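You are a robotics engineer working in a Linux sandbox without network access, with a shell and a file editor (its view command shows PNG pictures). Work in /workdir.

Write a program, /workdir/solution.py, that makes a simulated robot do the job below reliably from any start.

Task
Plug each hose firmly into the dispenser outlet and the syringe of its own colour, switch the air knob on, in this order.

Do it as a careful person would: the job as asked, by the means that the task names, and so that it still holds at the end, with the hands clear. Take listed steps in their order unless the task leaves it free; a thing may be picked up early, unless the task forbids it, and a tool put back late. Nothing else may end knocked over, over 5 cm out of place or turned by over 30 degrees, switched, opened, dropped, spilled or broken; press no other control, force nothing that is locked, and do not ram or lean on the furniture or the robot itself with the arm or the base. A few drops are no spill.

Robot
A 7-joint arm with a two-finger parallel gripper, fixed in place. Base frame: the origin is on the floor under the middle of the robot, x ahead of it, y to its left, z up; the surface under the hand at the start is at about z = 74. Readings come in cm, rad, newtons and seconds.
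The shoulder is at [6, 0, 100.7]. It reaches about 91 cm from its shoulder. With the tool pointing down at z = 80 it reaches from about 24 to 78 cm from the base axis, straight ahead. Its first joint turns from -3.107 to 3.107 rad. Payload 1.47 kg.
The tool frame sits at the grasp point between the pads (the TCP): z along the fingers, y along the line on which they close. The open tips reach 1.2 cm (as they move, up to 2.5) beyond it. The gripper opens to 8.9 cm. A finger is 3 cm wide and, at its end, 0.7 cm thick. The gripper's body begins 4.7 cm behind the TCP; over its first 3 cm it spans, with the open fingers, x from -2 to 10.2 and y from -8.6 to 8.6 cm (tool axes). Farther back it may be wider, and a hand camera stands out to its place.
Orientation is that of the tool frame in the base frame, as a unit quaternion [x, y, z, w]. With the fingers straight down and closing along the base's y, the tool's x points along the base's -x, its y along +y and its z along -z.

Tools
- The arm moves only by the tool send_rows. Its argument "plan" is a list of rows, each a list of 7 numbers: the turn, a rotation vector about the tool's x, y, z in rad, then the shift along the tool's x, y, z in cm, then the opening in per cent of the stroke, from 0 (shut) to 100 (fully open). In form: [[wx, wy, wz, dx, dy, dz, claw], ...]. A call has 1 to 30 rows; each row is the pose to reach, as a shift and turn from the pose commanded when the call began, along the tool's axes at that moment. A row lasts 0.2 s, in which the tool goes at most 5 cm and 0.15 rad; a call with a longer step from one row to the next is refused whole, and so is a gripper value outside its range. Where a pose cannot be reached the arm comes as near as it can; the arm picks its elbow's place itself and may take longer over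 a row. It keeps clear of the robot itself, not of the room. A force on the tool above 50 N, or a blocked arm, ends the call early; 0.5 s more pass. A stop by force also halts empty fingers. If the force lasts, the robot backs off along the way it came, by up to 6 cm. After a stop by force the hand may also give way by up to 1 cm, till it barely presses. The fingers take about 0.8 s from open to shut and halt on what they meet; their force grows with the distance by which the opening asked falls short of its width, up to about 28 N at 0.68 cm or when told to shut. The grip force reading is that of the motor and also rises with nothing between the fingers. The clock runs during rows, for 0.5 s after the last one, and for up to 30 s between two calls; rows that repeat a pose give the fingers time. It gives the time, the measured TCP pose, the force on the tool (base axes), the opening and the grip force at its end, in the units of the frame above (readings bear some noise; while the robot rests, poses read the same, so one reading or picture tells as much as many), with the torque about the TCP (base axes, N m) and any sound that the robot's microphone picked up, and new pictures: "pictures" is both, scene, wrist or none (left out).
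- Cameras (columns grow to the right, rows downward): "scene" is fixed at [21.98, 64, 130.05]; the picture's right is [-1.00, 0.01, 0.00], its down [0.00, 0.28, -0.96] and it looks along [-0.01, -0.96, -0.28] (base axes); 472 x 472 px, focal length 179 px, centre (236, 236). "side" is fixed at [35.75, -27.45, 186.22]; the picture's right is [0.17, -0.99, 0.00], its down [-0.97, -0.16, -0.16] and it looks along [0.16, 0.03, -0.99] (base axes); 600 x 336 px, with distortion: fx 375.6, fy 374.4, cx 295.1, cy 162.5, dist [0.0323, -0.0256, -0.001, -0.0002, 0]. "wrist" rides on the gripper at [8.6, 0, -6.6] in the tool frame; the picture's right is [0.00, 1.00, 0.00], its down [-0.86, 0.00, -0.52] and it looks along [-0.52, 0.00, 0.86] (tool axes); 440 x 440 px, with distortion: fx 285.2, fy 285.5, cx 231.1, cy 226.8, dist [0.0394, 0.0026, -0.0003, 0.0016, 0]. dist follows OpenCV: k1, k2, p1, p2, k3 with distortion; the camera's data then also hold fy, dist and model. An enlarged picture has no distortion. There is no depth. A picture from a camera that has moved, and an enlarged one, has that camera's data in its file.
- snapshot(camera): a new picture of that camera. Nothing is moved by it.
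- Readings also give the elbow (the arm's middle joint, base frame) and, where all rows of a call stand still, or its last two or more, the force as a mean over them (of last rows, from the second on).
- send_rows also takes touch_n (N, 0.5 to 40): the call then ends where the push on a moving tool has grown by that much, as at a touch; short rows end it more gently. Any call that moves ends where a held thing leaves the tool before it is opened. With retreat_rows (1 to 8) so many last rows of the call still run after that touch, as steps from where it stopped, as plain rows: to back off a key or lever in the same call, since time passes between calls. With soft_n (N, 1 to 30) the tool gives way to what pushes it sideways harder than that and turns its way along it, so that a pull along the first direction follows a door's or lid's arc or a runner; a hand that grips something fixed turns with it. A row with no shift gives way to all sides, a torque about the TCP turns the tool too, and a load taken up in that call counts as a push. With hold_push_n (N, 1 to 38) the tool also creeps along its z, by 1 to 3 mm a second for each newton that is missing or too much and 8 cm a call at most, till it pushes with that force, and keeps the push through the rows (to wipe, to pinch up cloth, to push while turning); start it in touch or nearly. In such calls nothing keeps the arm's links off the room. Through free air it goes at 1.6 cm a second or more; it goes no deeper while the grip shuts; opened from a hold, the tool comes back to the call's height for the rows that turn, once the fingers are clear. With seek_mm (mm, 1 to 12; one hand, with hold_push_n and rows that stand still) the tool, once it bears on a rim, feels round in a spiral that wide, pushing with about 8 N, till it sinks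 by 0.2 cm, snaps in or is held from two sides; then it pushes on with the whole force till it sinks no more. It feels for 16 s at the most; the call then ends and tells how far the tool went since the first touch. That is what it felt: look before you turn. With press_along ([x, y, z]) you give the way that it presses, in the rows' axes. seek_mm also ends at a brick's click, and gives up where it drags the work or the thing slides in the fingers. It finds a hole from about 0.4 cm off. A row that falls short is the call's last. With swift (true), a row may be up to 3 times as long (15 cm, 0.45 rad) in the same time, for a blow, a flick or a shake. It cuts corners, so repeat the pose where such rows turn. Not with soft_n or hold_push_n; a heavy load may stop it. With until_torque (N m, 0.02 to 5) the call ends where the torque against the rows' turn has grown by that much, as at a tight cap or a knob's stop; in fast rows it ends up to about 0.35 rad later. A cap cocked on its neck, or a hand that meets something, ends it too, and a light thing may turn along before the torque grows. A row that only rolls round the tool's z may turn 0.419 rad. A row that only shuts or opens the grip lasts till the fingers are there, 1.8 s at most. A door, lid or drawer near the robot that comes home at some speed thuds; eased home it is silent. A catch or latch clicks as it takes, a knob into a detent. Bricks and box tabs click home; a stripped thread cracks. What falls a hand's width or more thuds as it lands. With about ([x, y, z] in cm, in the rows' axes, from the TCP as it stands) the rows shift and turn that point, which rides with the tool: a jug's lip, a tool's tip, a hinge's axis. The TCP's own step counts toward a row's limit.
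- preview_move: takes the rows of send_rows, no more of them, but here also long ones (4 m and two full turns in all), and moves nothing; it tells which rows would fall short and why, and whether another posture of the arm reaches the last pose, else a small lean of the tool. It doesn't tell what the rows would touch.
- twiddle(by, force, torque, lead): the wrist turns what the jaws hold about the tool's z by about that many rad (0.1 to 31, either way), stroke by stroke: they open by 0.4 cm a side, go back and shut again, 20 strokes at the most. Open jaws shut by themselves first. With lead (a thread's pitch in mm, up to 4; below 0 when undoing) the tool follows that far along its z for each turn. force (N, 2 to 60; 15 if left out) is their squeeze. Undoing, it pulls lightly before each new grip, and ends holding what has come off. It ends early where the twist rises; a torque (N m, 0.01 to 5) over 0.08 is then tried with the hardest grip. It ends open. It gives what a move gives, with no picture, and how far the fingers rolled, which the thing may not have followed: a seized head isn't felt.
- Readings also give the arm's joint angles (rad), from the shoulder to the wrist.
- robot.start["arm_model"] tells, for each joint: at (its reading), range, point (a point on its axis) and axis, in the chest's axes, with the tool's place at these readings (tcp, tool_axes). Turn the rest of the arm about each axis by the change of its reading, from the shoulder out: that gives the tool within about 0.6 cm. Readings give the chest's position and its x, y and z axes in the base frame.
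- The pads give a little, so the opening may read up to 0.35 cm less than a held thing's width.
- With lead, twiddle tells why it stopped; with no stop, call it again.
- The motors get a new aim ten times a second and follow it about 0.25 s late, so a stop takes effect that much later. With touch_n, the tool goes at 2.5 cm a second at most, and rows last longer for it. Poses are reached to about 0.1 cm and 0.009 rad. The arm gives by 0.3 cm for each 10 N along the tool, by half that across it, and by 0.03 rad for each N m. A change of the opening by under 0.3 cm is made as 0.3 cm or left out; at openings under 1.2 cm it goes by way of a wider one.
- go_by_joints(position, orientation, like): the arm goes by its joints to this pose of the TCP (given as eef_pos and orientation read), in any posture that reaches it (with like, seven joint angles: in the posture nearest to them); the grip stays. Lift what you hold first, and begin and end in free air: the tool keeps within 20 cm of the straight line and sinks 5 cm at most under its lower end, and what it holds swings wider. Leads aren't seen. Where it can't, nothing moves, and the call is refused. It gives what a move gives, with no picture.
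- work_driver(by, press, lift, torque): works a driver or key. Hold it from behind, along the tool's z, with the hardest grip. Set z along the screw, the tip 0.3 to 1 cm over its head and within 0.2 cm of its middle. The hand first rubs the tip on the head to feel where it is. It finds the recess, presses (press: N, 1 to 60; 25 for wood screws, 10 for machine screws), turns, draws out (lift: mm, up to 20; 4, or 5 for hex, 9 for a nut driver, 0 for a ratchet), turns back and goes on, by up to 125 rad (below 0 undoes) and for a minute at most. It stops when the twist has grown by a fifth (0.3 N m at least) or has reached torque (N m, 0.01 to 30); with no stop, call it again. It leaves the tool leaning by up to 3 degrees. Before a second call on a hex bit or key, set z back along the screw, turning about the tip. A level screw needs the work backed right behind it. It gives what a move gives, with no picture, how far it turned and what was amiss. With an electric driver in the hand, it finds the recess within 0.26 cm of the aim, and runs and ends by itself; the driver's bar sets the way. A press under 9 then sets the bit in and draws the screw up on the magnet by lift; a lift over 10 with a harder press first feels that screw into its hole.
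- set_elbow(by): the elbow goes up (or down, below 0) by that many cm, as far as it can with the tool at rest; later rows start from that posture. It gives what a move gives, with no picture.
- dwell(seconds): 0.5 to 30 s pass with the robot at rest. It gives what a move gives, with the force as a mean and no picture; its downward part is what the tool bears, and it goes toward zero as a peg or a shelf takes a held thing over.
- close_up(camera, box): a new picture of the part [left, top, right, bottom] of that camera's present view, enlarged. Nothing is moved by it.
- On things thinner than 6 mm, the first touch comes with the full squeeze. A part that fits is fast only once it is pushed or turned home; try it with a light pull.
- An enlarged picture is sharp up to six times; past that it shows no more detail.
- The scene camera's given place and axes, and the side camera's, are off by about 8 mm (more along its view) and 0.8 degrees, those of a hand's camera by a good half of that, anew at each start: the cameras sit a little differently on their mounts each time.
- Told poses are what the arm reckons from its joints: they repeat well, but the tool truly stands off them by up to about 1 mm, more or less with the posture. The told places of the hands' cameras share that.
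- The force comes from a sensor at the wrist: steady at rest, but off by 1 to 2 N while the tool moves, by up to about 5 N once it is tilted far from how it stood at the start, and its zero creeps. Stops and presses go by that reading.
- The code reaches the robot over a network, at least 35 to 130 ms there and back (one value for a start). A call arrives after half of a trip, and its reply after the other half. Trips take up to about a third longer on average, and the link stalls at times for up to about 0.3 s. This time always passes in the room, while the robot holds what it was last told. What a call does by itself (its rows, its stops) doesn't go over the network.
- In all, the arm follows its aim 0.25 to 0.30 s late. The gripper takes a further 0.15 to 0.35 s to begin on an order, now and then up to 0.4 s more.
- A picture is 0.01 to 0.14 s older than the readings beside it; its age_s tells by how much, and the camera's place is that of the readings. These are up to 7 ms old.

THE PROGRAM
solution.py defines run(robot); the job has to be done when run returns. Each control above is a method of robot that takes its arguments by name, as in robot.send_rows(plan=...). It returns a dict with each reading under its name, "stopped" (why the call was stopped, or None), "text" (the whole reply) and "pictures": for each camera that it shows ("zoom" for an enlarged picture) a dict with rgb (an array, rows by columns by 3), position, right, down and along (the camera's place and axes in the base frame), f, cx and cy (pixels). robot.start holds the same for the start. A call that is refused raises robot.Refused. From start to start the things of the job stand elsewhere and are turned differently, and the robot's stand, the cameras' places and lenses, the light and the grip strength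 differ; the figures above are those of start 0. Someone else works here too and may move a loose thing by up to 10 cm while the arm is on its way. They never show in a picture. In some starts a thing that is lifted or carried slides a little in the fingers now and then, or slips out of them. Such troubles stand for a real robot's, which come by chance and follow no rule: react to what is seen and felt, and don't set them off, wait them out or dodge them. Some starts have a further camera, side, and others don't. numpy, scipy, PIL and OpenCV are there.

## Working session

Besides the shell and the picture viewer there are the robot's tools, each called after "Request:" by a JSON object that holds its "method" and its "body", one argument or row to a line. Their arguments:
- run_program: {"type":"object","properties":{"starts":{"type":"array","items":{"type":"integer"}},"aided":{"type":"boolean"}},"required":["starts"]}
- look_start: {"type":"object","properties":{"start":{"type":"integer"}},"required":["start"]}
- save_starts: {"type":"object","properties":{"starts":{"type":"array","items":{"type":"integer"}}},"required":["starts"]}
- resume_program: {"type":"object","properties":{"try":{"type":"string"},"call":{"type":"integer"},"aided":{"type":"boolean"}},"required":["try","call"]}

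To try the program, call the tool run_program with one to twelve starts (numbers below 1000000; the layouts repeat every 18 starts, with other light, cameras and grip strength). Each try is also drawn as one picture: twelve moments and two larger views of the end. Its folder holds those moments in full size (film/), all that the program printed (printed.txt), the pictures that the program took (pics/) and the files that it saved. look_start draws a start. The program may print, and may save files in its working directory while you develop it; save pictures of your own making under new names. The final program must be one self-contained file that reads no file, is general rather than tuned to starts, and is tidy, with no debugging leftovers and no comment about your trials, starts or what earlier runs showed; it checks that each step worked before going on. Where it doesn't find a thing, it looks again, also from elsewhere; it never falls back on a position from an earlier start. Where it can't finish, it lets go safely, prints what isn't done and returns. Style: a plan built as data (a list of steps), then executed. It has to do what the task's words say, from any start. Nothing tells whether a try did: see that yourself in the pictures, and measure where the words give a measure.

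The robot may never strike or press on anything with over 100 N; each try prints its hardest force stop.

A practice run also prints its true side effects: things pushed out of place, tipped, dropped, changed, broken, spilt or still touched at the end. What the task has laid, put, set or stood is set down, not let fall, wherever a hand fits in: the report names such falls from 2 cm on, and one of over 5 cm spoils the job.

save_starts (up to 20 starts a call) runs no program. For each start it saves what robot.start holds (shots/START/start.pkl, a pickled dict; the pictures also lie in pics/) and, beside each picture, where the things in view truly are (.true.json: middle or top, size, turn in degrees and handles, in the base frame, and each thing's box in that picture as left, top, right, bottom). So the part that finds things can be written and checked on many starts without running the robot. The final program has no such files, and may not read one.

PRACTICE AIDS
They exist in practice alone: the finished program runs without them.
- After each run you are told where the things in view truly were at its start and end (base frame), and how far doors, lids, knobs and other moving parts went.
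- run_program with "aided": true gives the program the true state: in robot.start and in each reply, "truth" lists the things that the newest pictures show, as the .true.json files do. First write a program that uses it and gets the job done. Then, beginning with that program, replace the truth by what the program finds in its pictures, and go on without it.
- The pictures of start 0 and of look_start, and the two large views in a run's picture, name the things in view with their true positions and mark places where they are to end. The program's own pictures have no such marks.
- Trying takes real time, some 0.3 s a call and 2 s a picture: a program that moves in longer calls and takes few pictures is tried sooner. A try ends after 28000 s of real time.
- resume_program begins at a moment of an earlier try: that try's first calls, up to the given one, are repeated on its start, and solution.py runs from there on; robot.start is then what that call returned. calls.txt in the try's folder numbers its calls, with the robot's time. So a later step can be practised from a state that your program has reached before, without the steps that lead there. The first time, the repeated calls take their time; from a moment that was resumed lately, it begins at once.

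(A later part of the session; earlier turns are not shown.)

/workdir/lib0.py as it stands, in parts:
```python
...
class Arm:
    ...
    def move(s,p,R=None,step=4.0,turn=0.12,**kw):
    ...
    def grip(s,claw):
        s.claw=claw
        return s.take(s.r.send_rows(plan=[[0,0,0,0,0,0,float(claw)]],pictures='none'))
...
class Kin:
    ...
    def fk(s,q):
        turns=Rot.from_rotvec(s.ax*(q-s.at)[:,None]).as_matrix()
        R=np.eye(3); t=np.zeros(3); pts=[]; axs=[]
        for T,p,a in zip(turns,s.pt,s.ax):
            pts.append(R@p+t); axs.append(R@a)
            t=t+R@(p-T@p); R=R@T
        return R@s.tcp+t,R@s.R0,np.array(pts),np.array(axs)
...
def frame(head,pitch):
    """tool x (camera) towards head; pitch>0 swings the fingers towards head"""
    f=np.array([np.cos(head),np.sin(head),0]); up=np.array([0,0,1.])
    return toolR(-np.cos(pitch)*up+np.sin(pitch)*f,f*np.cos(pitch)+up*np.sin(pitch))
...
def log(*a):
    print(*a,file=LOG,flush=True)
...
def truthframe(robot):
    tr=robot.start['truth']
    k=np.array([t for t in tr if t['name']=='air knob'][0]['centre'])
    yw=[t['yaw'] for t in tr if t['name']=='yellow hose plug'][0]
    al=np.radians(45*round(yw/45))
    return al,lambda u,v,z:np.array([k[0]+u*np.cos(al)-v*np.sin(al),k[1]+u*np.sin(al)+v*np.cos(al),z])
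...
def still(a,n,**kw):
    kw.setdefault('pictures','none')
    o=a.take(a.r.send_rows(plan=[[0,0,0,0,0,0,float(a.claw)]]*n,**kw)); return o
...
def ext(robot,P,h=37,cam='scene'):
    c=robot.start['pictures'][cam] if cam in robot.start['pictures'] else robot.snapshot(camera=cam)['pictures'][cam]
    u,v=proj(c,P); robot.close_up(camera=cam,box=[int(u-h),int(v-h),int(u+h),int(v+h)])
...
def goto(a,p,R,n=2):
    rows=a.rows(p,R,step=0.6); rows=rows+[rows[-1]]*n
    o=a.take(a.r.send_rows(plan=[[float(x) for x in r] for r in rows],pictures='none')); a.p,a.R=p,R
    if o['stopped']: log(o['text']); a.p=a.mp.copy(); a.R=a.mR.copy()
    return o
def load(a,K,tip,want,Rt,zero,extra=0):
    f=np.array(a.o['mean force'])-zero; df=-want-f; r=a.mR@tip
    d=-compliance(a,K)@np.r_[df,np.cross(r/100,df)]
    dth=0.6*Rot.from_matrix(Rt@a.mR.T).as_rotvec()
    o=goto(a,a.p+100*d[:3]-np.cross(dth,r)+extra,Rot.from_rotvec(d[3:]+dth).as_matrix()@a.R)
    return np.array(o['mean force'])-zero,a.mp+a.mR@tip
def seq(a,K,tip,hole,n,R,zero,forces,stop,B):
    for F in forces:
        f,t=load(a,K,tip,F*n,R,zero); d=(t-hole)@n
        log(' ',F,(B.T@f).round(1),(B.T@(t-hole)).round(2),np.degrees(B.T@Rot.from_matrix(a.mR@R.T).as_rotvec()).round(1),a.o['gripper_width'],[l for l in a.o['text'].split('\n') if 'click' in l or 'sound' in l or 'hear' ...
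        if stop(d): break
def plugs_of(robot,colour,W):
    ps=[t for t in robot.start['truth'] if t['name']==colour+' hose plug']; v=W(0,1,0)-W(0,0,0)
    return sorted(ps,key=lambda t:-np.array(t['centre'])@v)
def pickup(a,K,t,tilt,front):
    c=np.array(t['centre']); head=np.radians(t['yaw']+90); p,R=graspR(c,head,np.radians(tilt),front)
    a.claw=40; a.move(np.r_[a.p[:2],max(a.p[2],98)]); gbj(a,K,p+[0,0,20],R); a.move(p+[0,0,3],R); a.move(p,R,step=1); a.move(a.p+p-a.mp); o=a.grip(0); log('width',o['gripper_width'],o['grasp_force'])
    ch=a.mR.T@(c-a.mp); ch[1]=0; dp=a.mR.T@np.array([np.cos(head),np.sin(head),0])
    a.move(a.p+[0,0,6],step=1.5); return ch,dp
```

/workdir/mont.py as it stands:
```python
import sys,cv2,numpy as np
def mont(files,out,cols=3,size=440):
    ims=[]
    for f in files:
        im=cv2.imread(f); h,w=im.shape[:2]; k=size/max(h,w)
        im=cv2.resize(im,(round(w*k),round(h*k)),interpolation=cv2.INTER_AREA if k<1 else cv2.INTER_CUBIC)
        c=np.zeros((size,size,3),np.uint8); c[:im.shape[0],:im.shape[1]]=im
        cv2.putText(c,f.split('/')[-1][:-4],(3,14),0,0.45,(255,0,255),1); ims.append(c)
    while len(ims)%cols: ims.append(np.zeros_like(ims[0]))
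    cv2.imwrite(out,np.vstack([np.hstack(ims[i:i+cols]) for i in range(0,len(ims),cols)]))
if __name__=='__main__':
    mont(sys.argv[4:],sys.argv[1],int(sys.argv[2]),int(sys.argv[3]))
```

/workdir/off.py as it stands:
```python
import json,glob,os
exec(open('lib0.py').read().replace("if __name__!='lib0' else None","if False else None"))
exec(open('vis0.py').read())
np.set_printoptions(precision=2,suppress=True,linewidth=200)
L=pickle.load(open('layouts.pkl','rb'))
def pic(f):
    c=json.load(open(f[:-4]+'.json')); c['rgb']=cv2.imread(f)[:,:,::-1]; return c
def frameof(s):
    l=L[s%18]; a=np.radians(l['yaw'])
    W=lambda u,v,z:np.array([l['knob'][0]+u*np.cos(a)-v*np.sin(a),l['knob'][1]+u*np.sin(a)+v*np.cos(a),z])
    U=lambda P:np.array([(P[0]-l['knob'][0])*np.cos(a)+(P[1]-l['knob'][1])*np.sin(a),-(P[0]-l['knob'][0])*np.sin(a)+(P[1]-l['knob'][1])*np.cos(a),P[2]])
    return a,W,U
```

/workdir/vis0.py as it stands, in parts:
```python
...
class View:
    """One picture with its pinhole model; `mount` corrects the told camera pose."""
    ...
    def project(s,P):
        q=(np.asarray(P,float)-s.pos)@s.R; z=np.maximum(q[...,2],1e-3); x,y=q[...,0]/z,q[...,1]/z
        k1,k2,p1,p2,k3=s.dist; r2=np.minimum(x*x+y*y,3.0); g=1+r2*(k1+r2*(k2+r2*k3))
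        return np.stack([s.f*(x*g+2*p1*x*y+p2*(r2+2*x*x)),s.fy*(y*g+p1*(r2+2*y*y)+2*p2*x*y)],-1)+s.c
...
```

View /workdir/v/a.png

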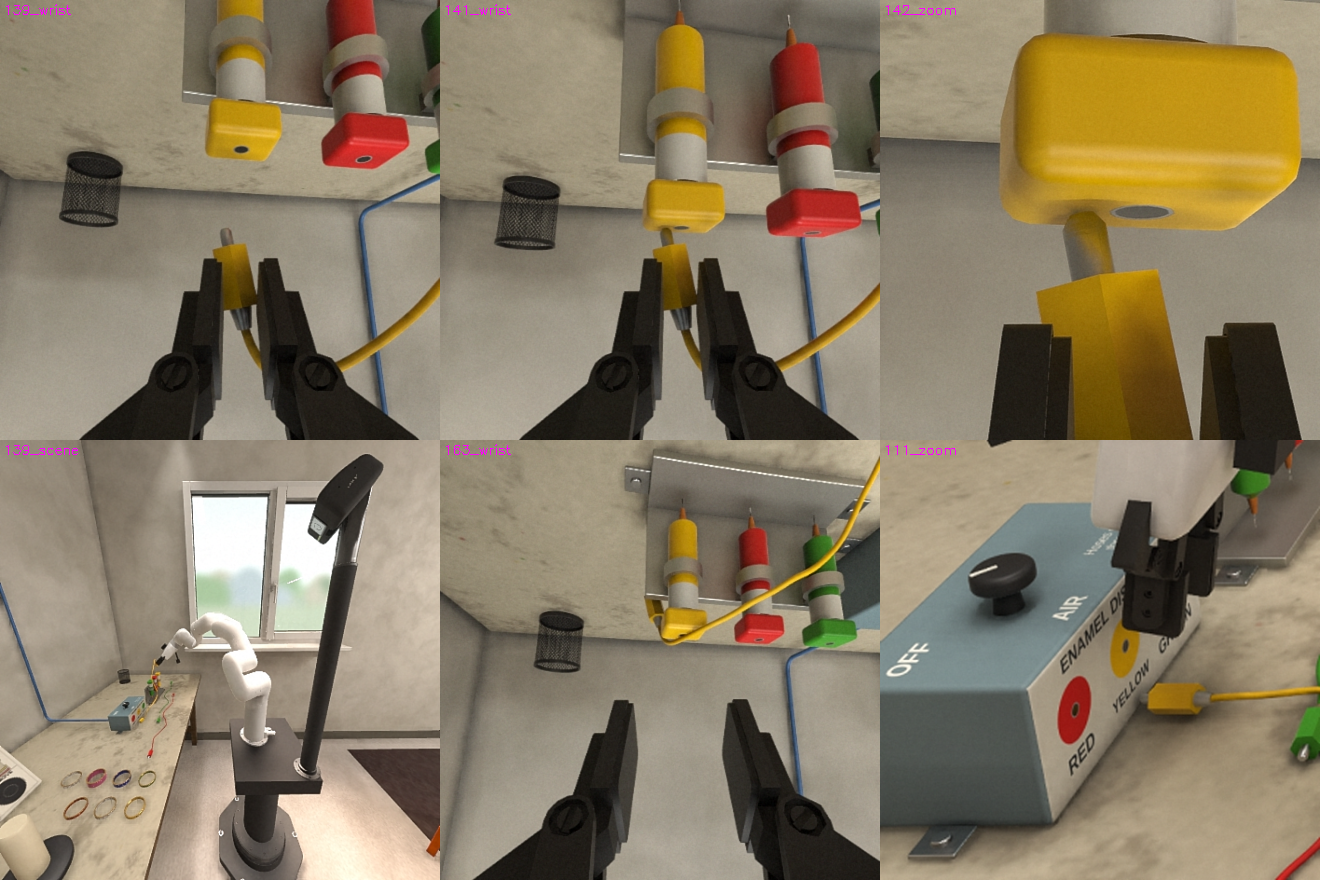

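```bash
cd /workdir; cat > e1.py <<'E'
def run(robot):
    a=Arm(robot); K=Kin(robot.start); al,W=truthframe(robot); B=Rot.from_rotvec([0,0,al]).as_matrix(); n=B[:,0]; r=np.radians
    colour,v='yellow',-2.37
    ch,dp=pickup(a,K,plugs_of(robot,colour,W)[0],12,0.9); tip=ch+2.25*dp
    hole=W(-4.56,v,78.53); R=frame(al,r(12)); pre=hole-0.4*n-R@tip
    a.move(pre-8*n+[0,0,2],R); a.move(pre,R,step=1.5); a.move(a.p+pre-a.mp); zero=np.array(still(a,3)['mean force'])
    goto(a,a.p+0.45*n,a.R)
    seq(a,K,tip,hole,n,R,zero,[5,10,15,20,23,8,0,0],lambda d:d>1.05,B)
    t=a.mp+a.mR@tip; a.grip(35); ext(robot,hole,25); a.move(a.p+[0,0,2.5]); robot.close_up(camera='wrist',box=[170,170,290,290]); ext(robot,hole,25)
    R0=frame(al,0); sh=t-3.6*n; p=sh-1.75*n+[0,0,2.5-1.0]
    a.move(p+[0,0,3]-n,R0); a.move(p,R0,step=1); o=a.grip(0); log('width',o['gripper_width'],o['grasp_force']); robot.close_up(camera='wrist',box=[170,200,290,320]); ext(robot,hole,25)
    zero=np.array(still(a,3)['mean force']); tip=a.mR.T@(t-a.mp)
    seq(a,K,tip,hole,n,R0,zero,[4,8,12,16,20,24,28,31,34,37,40,20,0],lambda d:d>2.05,B); robot.close_up(camera='wrist',box=[170,200,290,320]); ext(robot,hole,25)
    a.grip(35); o=a.move(a.p+[0,0,12],pictures='both')
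    right=[t for t in o['truth'] if t['name']=='yellow hose plug' and t['centre'][2]<75][0]; log(right)
    ch,dp=pickup(a,K,right,45,1.1); tip=ch+2.25*dp; n=np.array([0,0,-1.])
    hole=W(-4.55,-33.95,88.45); R=frame(al+r(-170),r(-45)); pre=hole-0.4*n-R@tip
    a.move(W(-22,-25,92),frame(al+r(-110),r(15))); a.move(W(-18,-28,95),frame(al+r(-150),r(-20))); a.move(pre+[0,0,2.5],R,pictures='both'); log(a.o['joint angles'],a.o['wrist_force']); robot.close_up(camera='wrist',box=[170,200,290,320])
    a.move(pre,R,step=1.5); a.move(a.p+pre-a.mp,pictures='wrist'); robot.close_up(camera='wrist',box=[170,170,290,290]); zero=np.array(still(a,3)['mean force'])
    goto(a,a.p+0.45*n,a.R)
    seq(a,K,tip,hole,n,R,zero,[4,8,12,16,19,22,8,0,0],lambda d:d>0.8,B); robot.close_up(camera='wrist',box=[170,170,290,290])
    a.grip(40); a.move(a.p-a.R[:,2]*5,step=1,pictures='wrist'); ext(robot,hole,25); a.move(a.p-a.R[:,2]*8,step=1,pictures='wrist'); ext(robot,hole,25)
E
cat lib0.py e1.py > solution.py
```

```text
(no output)
```

Request:
{"method": "run_program", "body": {
  "starts": [0],
  "aided": true
}}

```text
start 0: the program ran to its end; ended at 97 s after 79 calls; force stops 0; side effects: none; picture: runs/012_start0/film.png
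truly, at the start (base frame, cm): yellow hose middle [44.5, -17.7, 74.3]; yellow hose plug middle [45.4, 6.5, 74.7], turned -2.0 degrees; yellow hose plug middle [43.7, -41.9, 74.7], turned 178.0 degrees; green hose middle [57.1, -34.7, 74.3]; green hose plug middle [53.9, -10.6, 74.7], turned 8.0 degrees; green hose plug middle [60.4, -58.6, 74.7], turned -172.0 degrees; red hose middle [51.7, -13.8, 74.3]; red hose plug middle [50.0, 10.3, 74.7], turned 4.0 degrees; red hose plug middle [53.3, -38.0, 74.7], turned -176.0 degrees; air knob middle [69.6, -11.1, 84.2], turned to 0.0 degrees (shut 0.0, open 90.0); green bangle middle [47.0, 20.4, 74.4], turned 143.0 degrees; wide blue bangle middle [55.7, 20.4, 74.7], turned 124.0 degrees
truly, at the end (base frame, cm): yellow hose middle [60.1, -29.5, 83.8]; yellow hose plug middle [63.7, -13.5, 78.5], turned -90.0 degrees; yellow hose plug middle [65.0, -45.0, 90.1], turned 41.0 degrees; green hose middle [57.1, -34.7, 74.3]; green hose plug middle [53.9, -10.6, 74.7], turned 8.0 degrees; green hose plug middle [60.4, -58.6, 74.7], turned -172.0 degrees; red hose middle [51.7, -13.8, 74.3]; red hose plug middle [50.0, 10.3, 74.7], turned 4.0 degrees; red hose plug middle [53.3, -38.0, 74.7], turned -176.0 degrees; air knob middle [69.6, -11.1, 84.2], turned to 0.0 degrees (shut 0.0, open 90.0)
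truly, parts that move: air knob turns from 0 (shut) to 90 (open) degrees: 0 at the start, 0 to 0 on the way, 0 at the end
```

```bash
cd /workdir; grep -v want runs/012_start0/log.txt | cut -c1-230; python mont.py v/a.png 5 300 $(ls runs/012_start0/pics/*.png | grep -v -e 000_ -e scene)
```

```text
[0.045, -0.255, -0.017, 2.318, 0.234, 1.075, -1.618] None [-0.02 -0.02 -0.01]
width 1.67 28.0
  5 [-3.  -0.4 -2. ] [ 0.06 -0.    0.01] [0.1 0.1 0. ] 1.67 
  10 [-7.  -0.4 -1.6] [ 0.17 -0.01  0.02] [ 0.1 -0.1 -0.1] 1.67 
  15 [-11.    0.2  -1.1] [ 0.35  0.01 -0.  ] [-0.  -0.4  0.2] 1.67 
  20 [-16.9  -0.9  -1.7] [ 0.41 -0.01  0.02] [-0.4 -0.  -0.3] 1.67 
  23 [-22.    0.4   0.5] [ 0.47 -0.01  0.  ] [-0.1  0.1  0.1] 1.67 
  8 [-8.9 -0.1 -0.5] [ 0.48 -0.02  0.01] [-0.1 -0.4 -0. ] 1.67 
  0 [-0.4 -1.9 -0.2] [ 0.48 -0.   -0.  ] [ 0.4 -0.1 -0.2] 1.67 
  0 [1.9 1.2 2. ] [ 0.47 -0.02  0.  ] [0.  0.1 0. ] 1.67 
width 0.84 28.0
  4 [-4.   0.7  0.6] [ 0.47 -0.02 -0.  ] [-0.3  0.2  0. ] 0.84 
  8 [-7.6 -0.4 -0.9] [ 0.47 -0.01 -0.  ] [0.2 0.  0.3] 0.84 
  12 [-11.2  -0.4  -0.4] [ 0.47 -0.02 -0.  ] [-0.3  0.1  0. ] 0.84 
  16 [-16.8   0.3   0.5] [ 0.47 -0.02 -0.  ] [-0.2  0.  -0.2] 0.84 
  20 [-19.8   0.2   0.2] [ 0.48 -0.   -0.  ] [0.1 0.  0.2] 0.84 
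  24 [-22.3  -0.4  -0.6] [ 0.5  -0.01 -0.  ] [ 0.2  0.1 -0.3] 0.84 
  28 [-23.5  -0.4  -0.8] [0.94 0.01 0.16] [-0.2 -0.6  0.2] 0.84 ['heard: snap']
  31 [-27.7   0.   -1.3] [0.95 0.   0.15] [ 0.  -0.6  0.2] 0.84 
  34 [-32.2  -0.5  -1.5] [ 0.95 -0.01  0.11] [ 0.  -0.1  0.1] 0.84 
  37 [-33.2  -0.6  -2.2] [ 1.   -0.   -0.05] [0.1 0.1 0.1] 0.89 
  40 [-34.7  -1.2  -0.3] [ 1.   -0.03 -0.05] [-0.2  0.1 -0.2] 0.89 
  20 [-26.7   1.1  -0.1] [ 1.   -0.   -0.05] [0.1 0.1 0. ] 0.89 
  0 [-0.1  0.1  0. ] [ 1.   -0.03 -0.05] [ 0.   0.  -0.2] 0.89 
{'name': 'yellow hose plug', 'centre': [43.6, -42.1, 74.7], 'size': [1.7, 1.5, 4.5], 'yaw': -161.0, 'tilt': 90, 'foot_top_z': [73.6, 75.8]}
[-0.613, -0.035, -0.213, 2.313, -1.199, 0.314, 1.478] None [-0.03 -0.02 -0.04]
width 1.73 28.0
[-0.909, 0.656, 0.126, 1.379, 0.815, 0.822, 1.655] [-0.4, -0.3, -0.4]
  4 [-0.5  1.1  3.6] [ 0.    0.07 -0.08] [0.  0.  0.1] 1.67 
  8 [ 1.6 -1.2  6.6] [-0.    0.08 -0.15] [-0.   0.2 -0.3] 1.67 
  12 [-0.7  0.5 11.4] [ 0.    0.09 -0.24] [-0.1 -0.1 -0.2] 1.67 
  16 [ 0.5 -0.8 14.9] [ 0.02  0.06 -0.38] [ 0.2 -0.2  0.1] 1.67 
  19 [-0.7  0.4 19. ] [ 0.02  0.06 -0.43] [0.3 0.  0.1] 1.67 
  22 [-0.   0.2 21.5] [-0.01  0.07 -0.48] [-0.1  0.1 -0.1] 1.67 
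  8 [ 1.7 -1.2  7.4] [-0.02  0.07 -0.48] [-0.1  0.4 -0.1] 1.67 
  0 [ 1.1 -1.   0.5] [-0.02  0.06 -0.48] [-0.3  0.   0. ] 1.67 
  0 [-2.3  0.  -0.5] [-0.01  0.07 -0.47] [-0.1  0.   0. ] 1.67 
```

View /workdir/v/a.png

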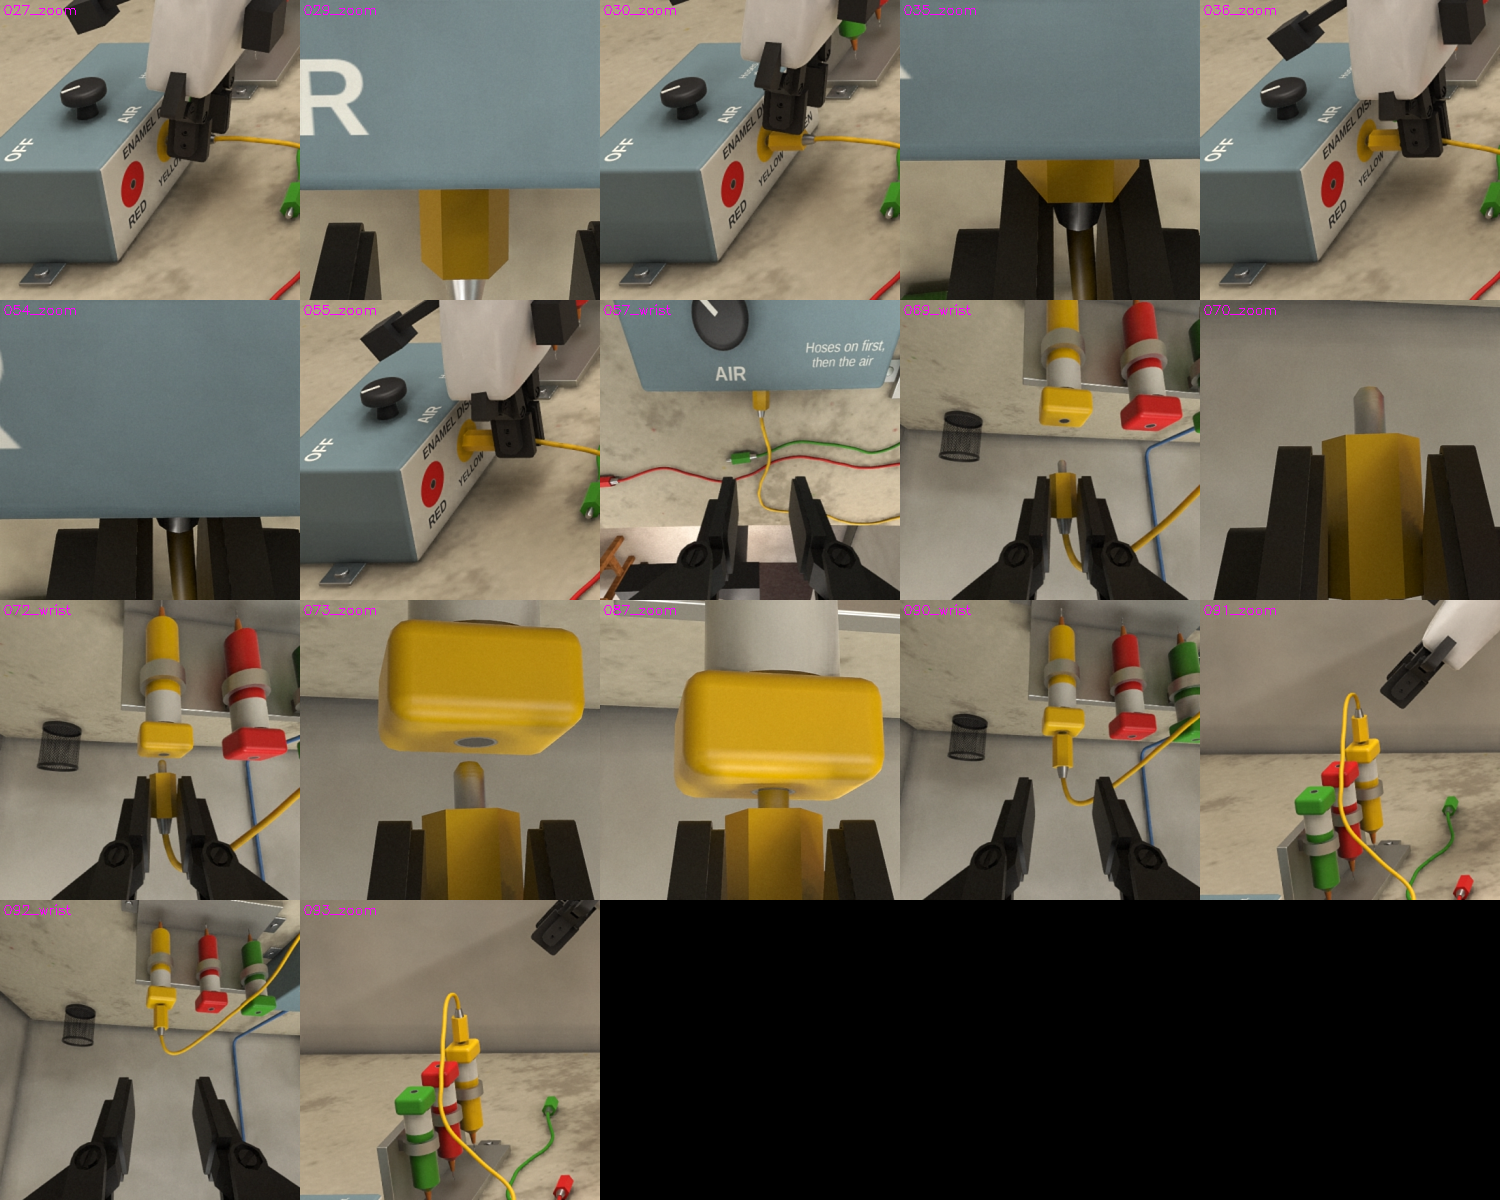

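```bash
cd /workdir; cat > t12.py <<'E'
exec(open('off.py').read())
st=pickle.load(open('shots/1/start.pkl','rb')); K=Kin(st)
for q in (np.zeros(7),np.array([0,0,0,1.57,0,1.57,0])):
    P,Q,pts,axs=K.fk(q); print(P,'\n',np.c_[pts,axs])
P,Q,pts,axs=K.fk(np.array(st['joint angles'])); print(st['elbow'],pts[3])
print({k:v for k,v in st['pictures']['wrist'].items() if k!='rgb'})
print(json.load(open('runs/012_start0/pics/070_zoom.json')))
for s in (0,1,2,7,15,17):
    a,W,U=frameof(s); p=pic(f'runs/003_start{s}/pics/002_wrist.png'); med=np.median(p['rgb'][:280].reshape(-1,3),0); v=View(p,med.mean()/med)
    im=v.rgb*v.gain
    def at(P):
        u,w=v.project(P).astype(int); return im[w-1:w+2,u-1:u+2].mean((0,1)).round(0)
    print(s,med,'knob',at(W(-.4,-.4,85.2)),'top',at(W(2,-8,82.5)),at(W(-2,5,82.5)))
E
python t12.py; grep -n heard -r runs/012_start0/log.txt | head -2; grep -o "\['stopped.*" runs/011_start0/log.txt
```

```text
[ -4.07  -0.   188.96] 
 [[  6.01   0.   100.72   0.     0.     1.  ]
 [  6.01   0.   100.72   0.     1.     0.  ]
 [  6.02  -0.   130.02   0.    -0.     1.  ]
 [ 11.26   0.   130.02   0.     1.     0.  ]
 [  3.52   0.01 164.28   0.     0.     1.  ]
 [  3.52   0.01 164.28   0.     1.    -0.  ]
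 [ -4.07   0.   173.98   0.    -0.     1.  ]]
[ 53.14  -0.   113.12] 
 [[  6.01   0.   100.72   0.     0.     1.  ]
 [  6.01   0.   100.72   0.     1.     0.  ]
 [  6.02  -0.   130.02   0.    -0.     1.  ]
 [ 11.26   0.   130.02   0.     1.     0.  ]
 [ 45.51   0.   137.79   1.     0.     0.  ]
 [ 45.51   0.   137.79  -0.     1.     0.  ]
 [ 53.12  -0.   128.1    0.    -0.    -1.  ]]
[6.87, 3.91, 130.19] [  6.87   3.93 130.22]
{'position': array([  7.19,  44.44, 121.41]), 'right': array([ 0.,  1., -0.]), 'down': array([0.86, 0.  , 0.52]), 'along': array([ 0.52, -0.  , -0.86]), 'f': 285.2, 'cx': 231.1, 'cy': 226.8, 'fy': 285.5, 'dist': array([ 0.04,  0.  , -0.  ,  0.  ,  0.  ]), 'model': 'radial', 'age_s': 0.022}
{'position': [52.21, -47.37, 93.93], 'right': [-0.1737, 0.9847, 0.0061], 'down': [0.2413, 0.0366, 0.9698], 'along': [0.9548, 0.17, -0.244], 'f': 1047.8, 'cx': 224.1, 'cy': 98.7, 'age_s': 0.026}
0 [144. 134. 114.] knob [50. 52. 60.] top [ 91. 114. 136.] [ 89. 110. 132.]
1 [132. 122. 103.] knob [42. 44. 51.] top [ 88. 110. 133.] [ 89. 113. 135.]
2 [173. 154. 130.] knob [66. 68. 76.] top [116. 141. 165.] [119. 145. 170.]
7 [163. 145. 120.] knob [52. 61. 73.] top [101. 125. 151.] [102. 126. 154.]
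15 [126. 119. 103.] knob [40. 42. 48.] top [ 81. 102. 123.] [ 83. 105. 127.]
17 [160. 150. 132.] knob [60. 63. 72.] top [106. 132. 160.] [106. 133. 160.]
19:  28 [-23.5  -0.4  -0.8] [0.94 0.01 0.16] [-0.2 -0.6  0.2] 0.84 ['heard: snap']
['stopped', 'text', 'clock', 'eef_pos', 'orientation', 'wrist_force', 'mean force', 'ft_torque', 'gripper_width', 'grasp_force', 'joint angles', 'elbow', "joints allow a turn about the tool's z of", 'chest position', 'chest axes', 'truth', 'pictures']
```

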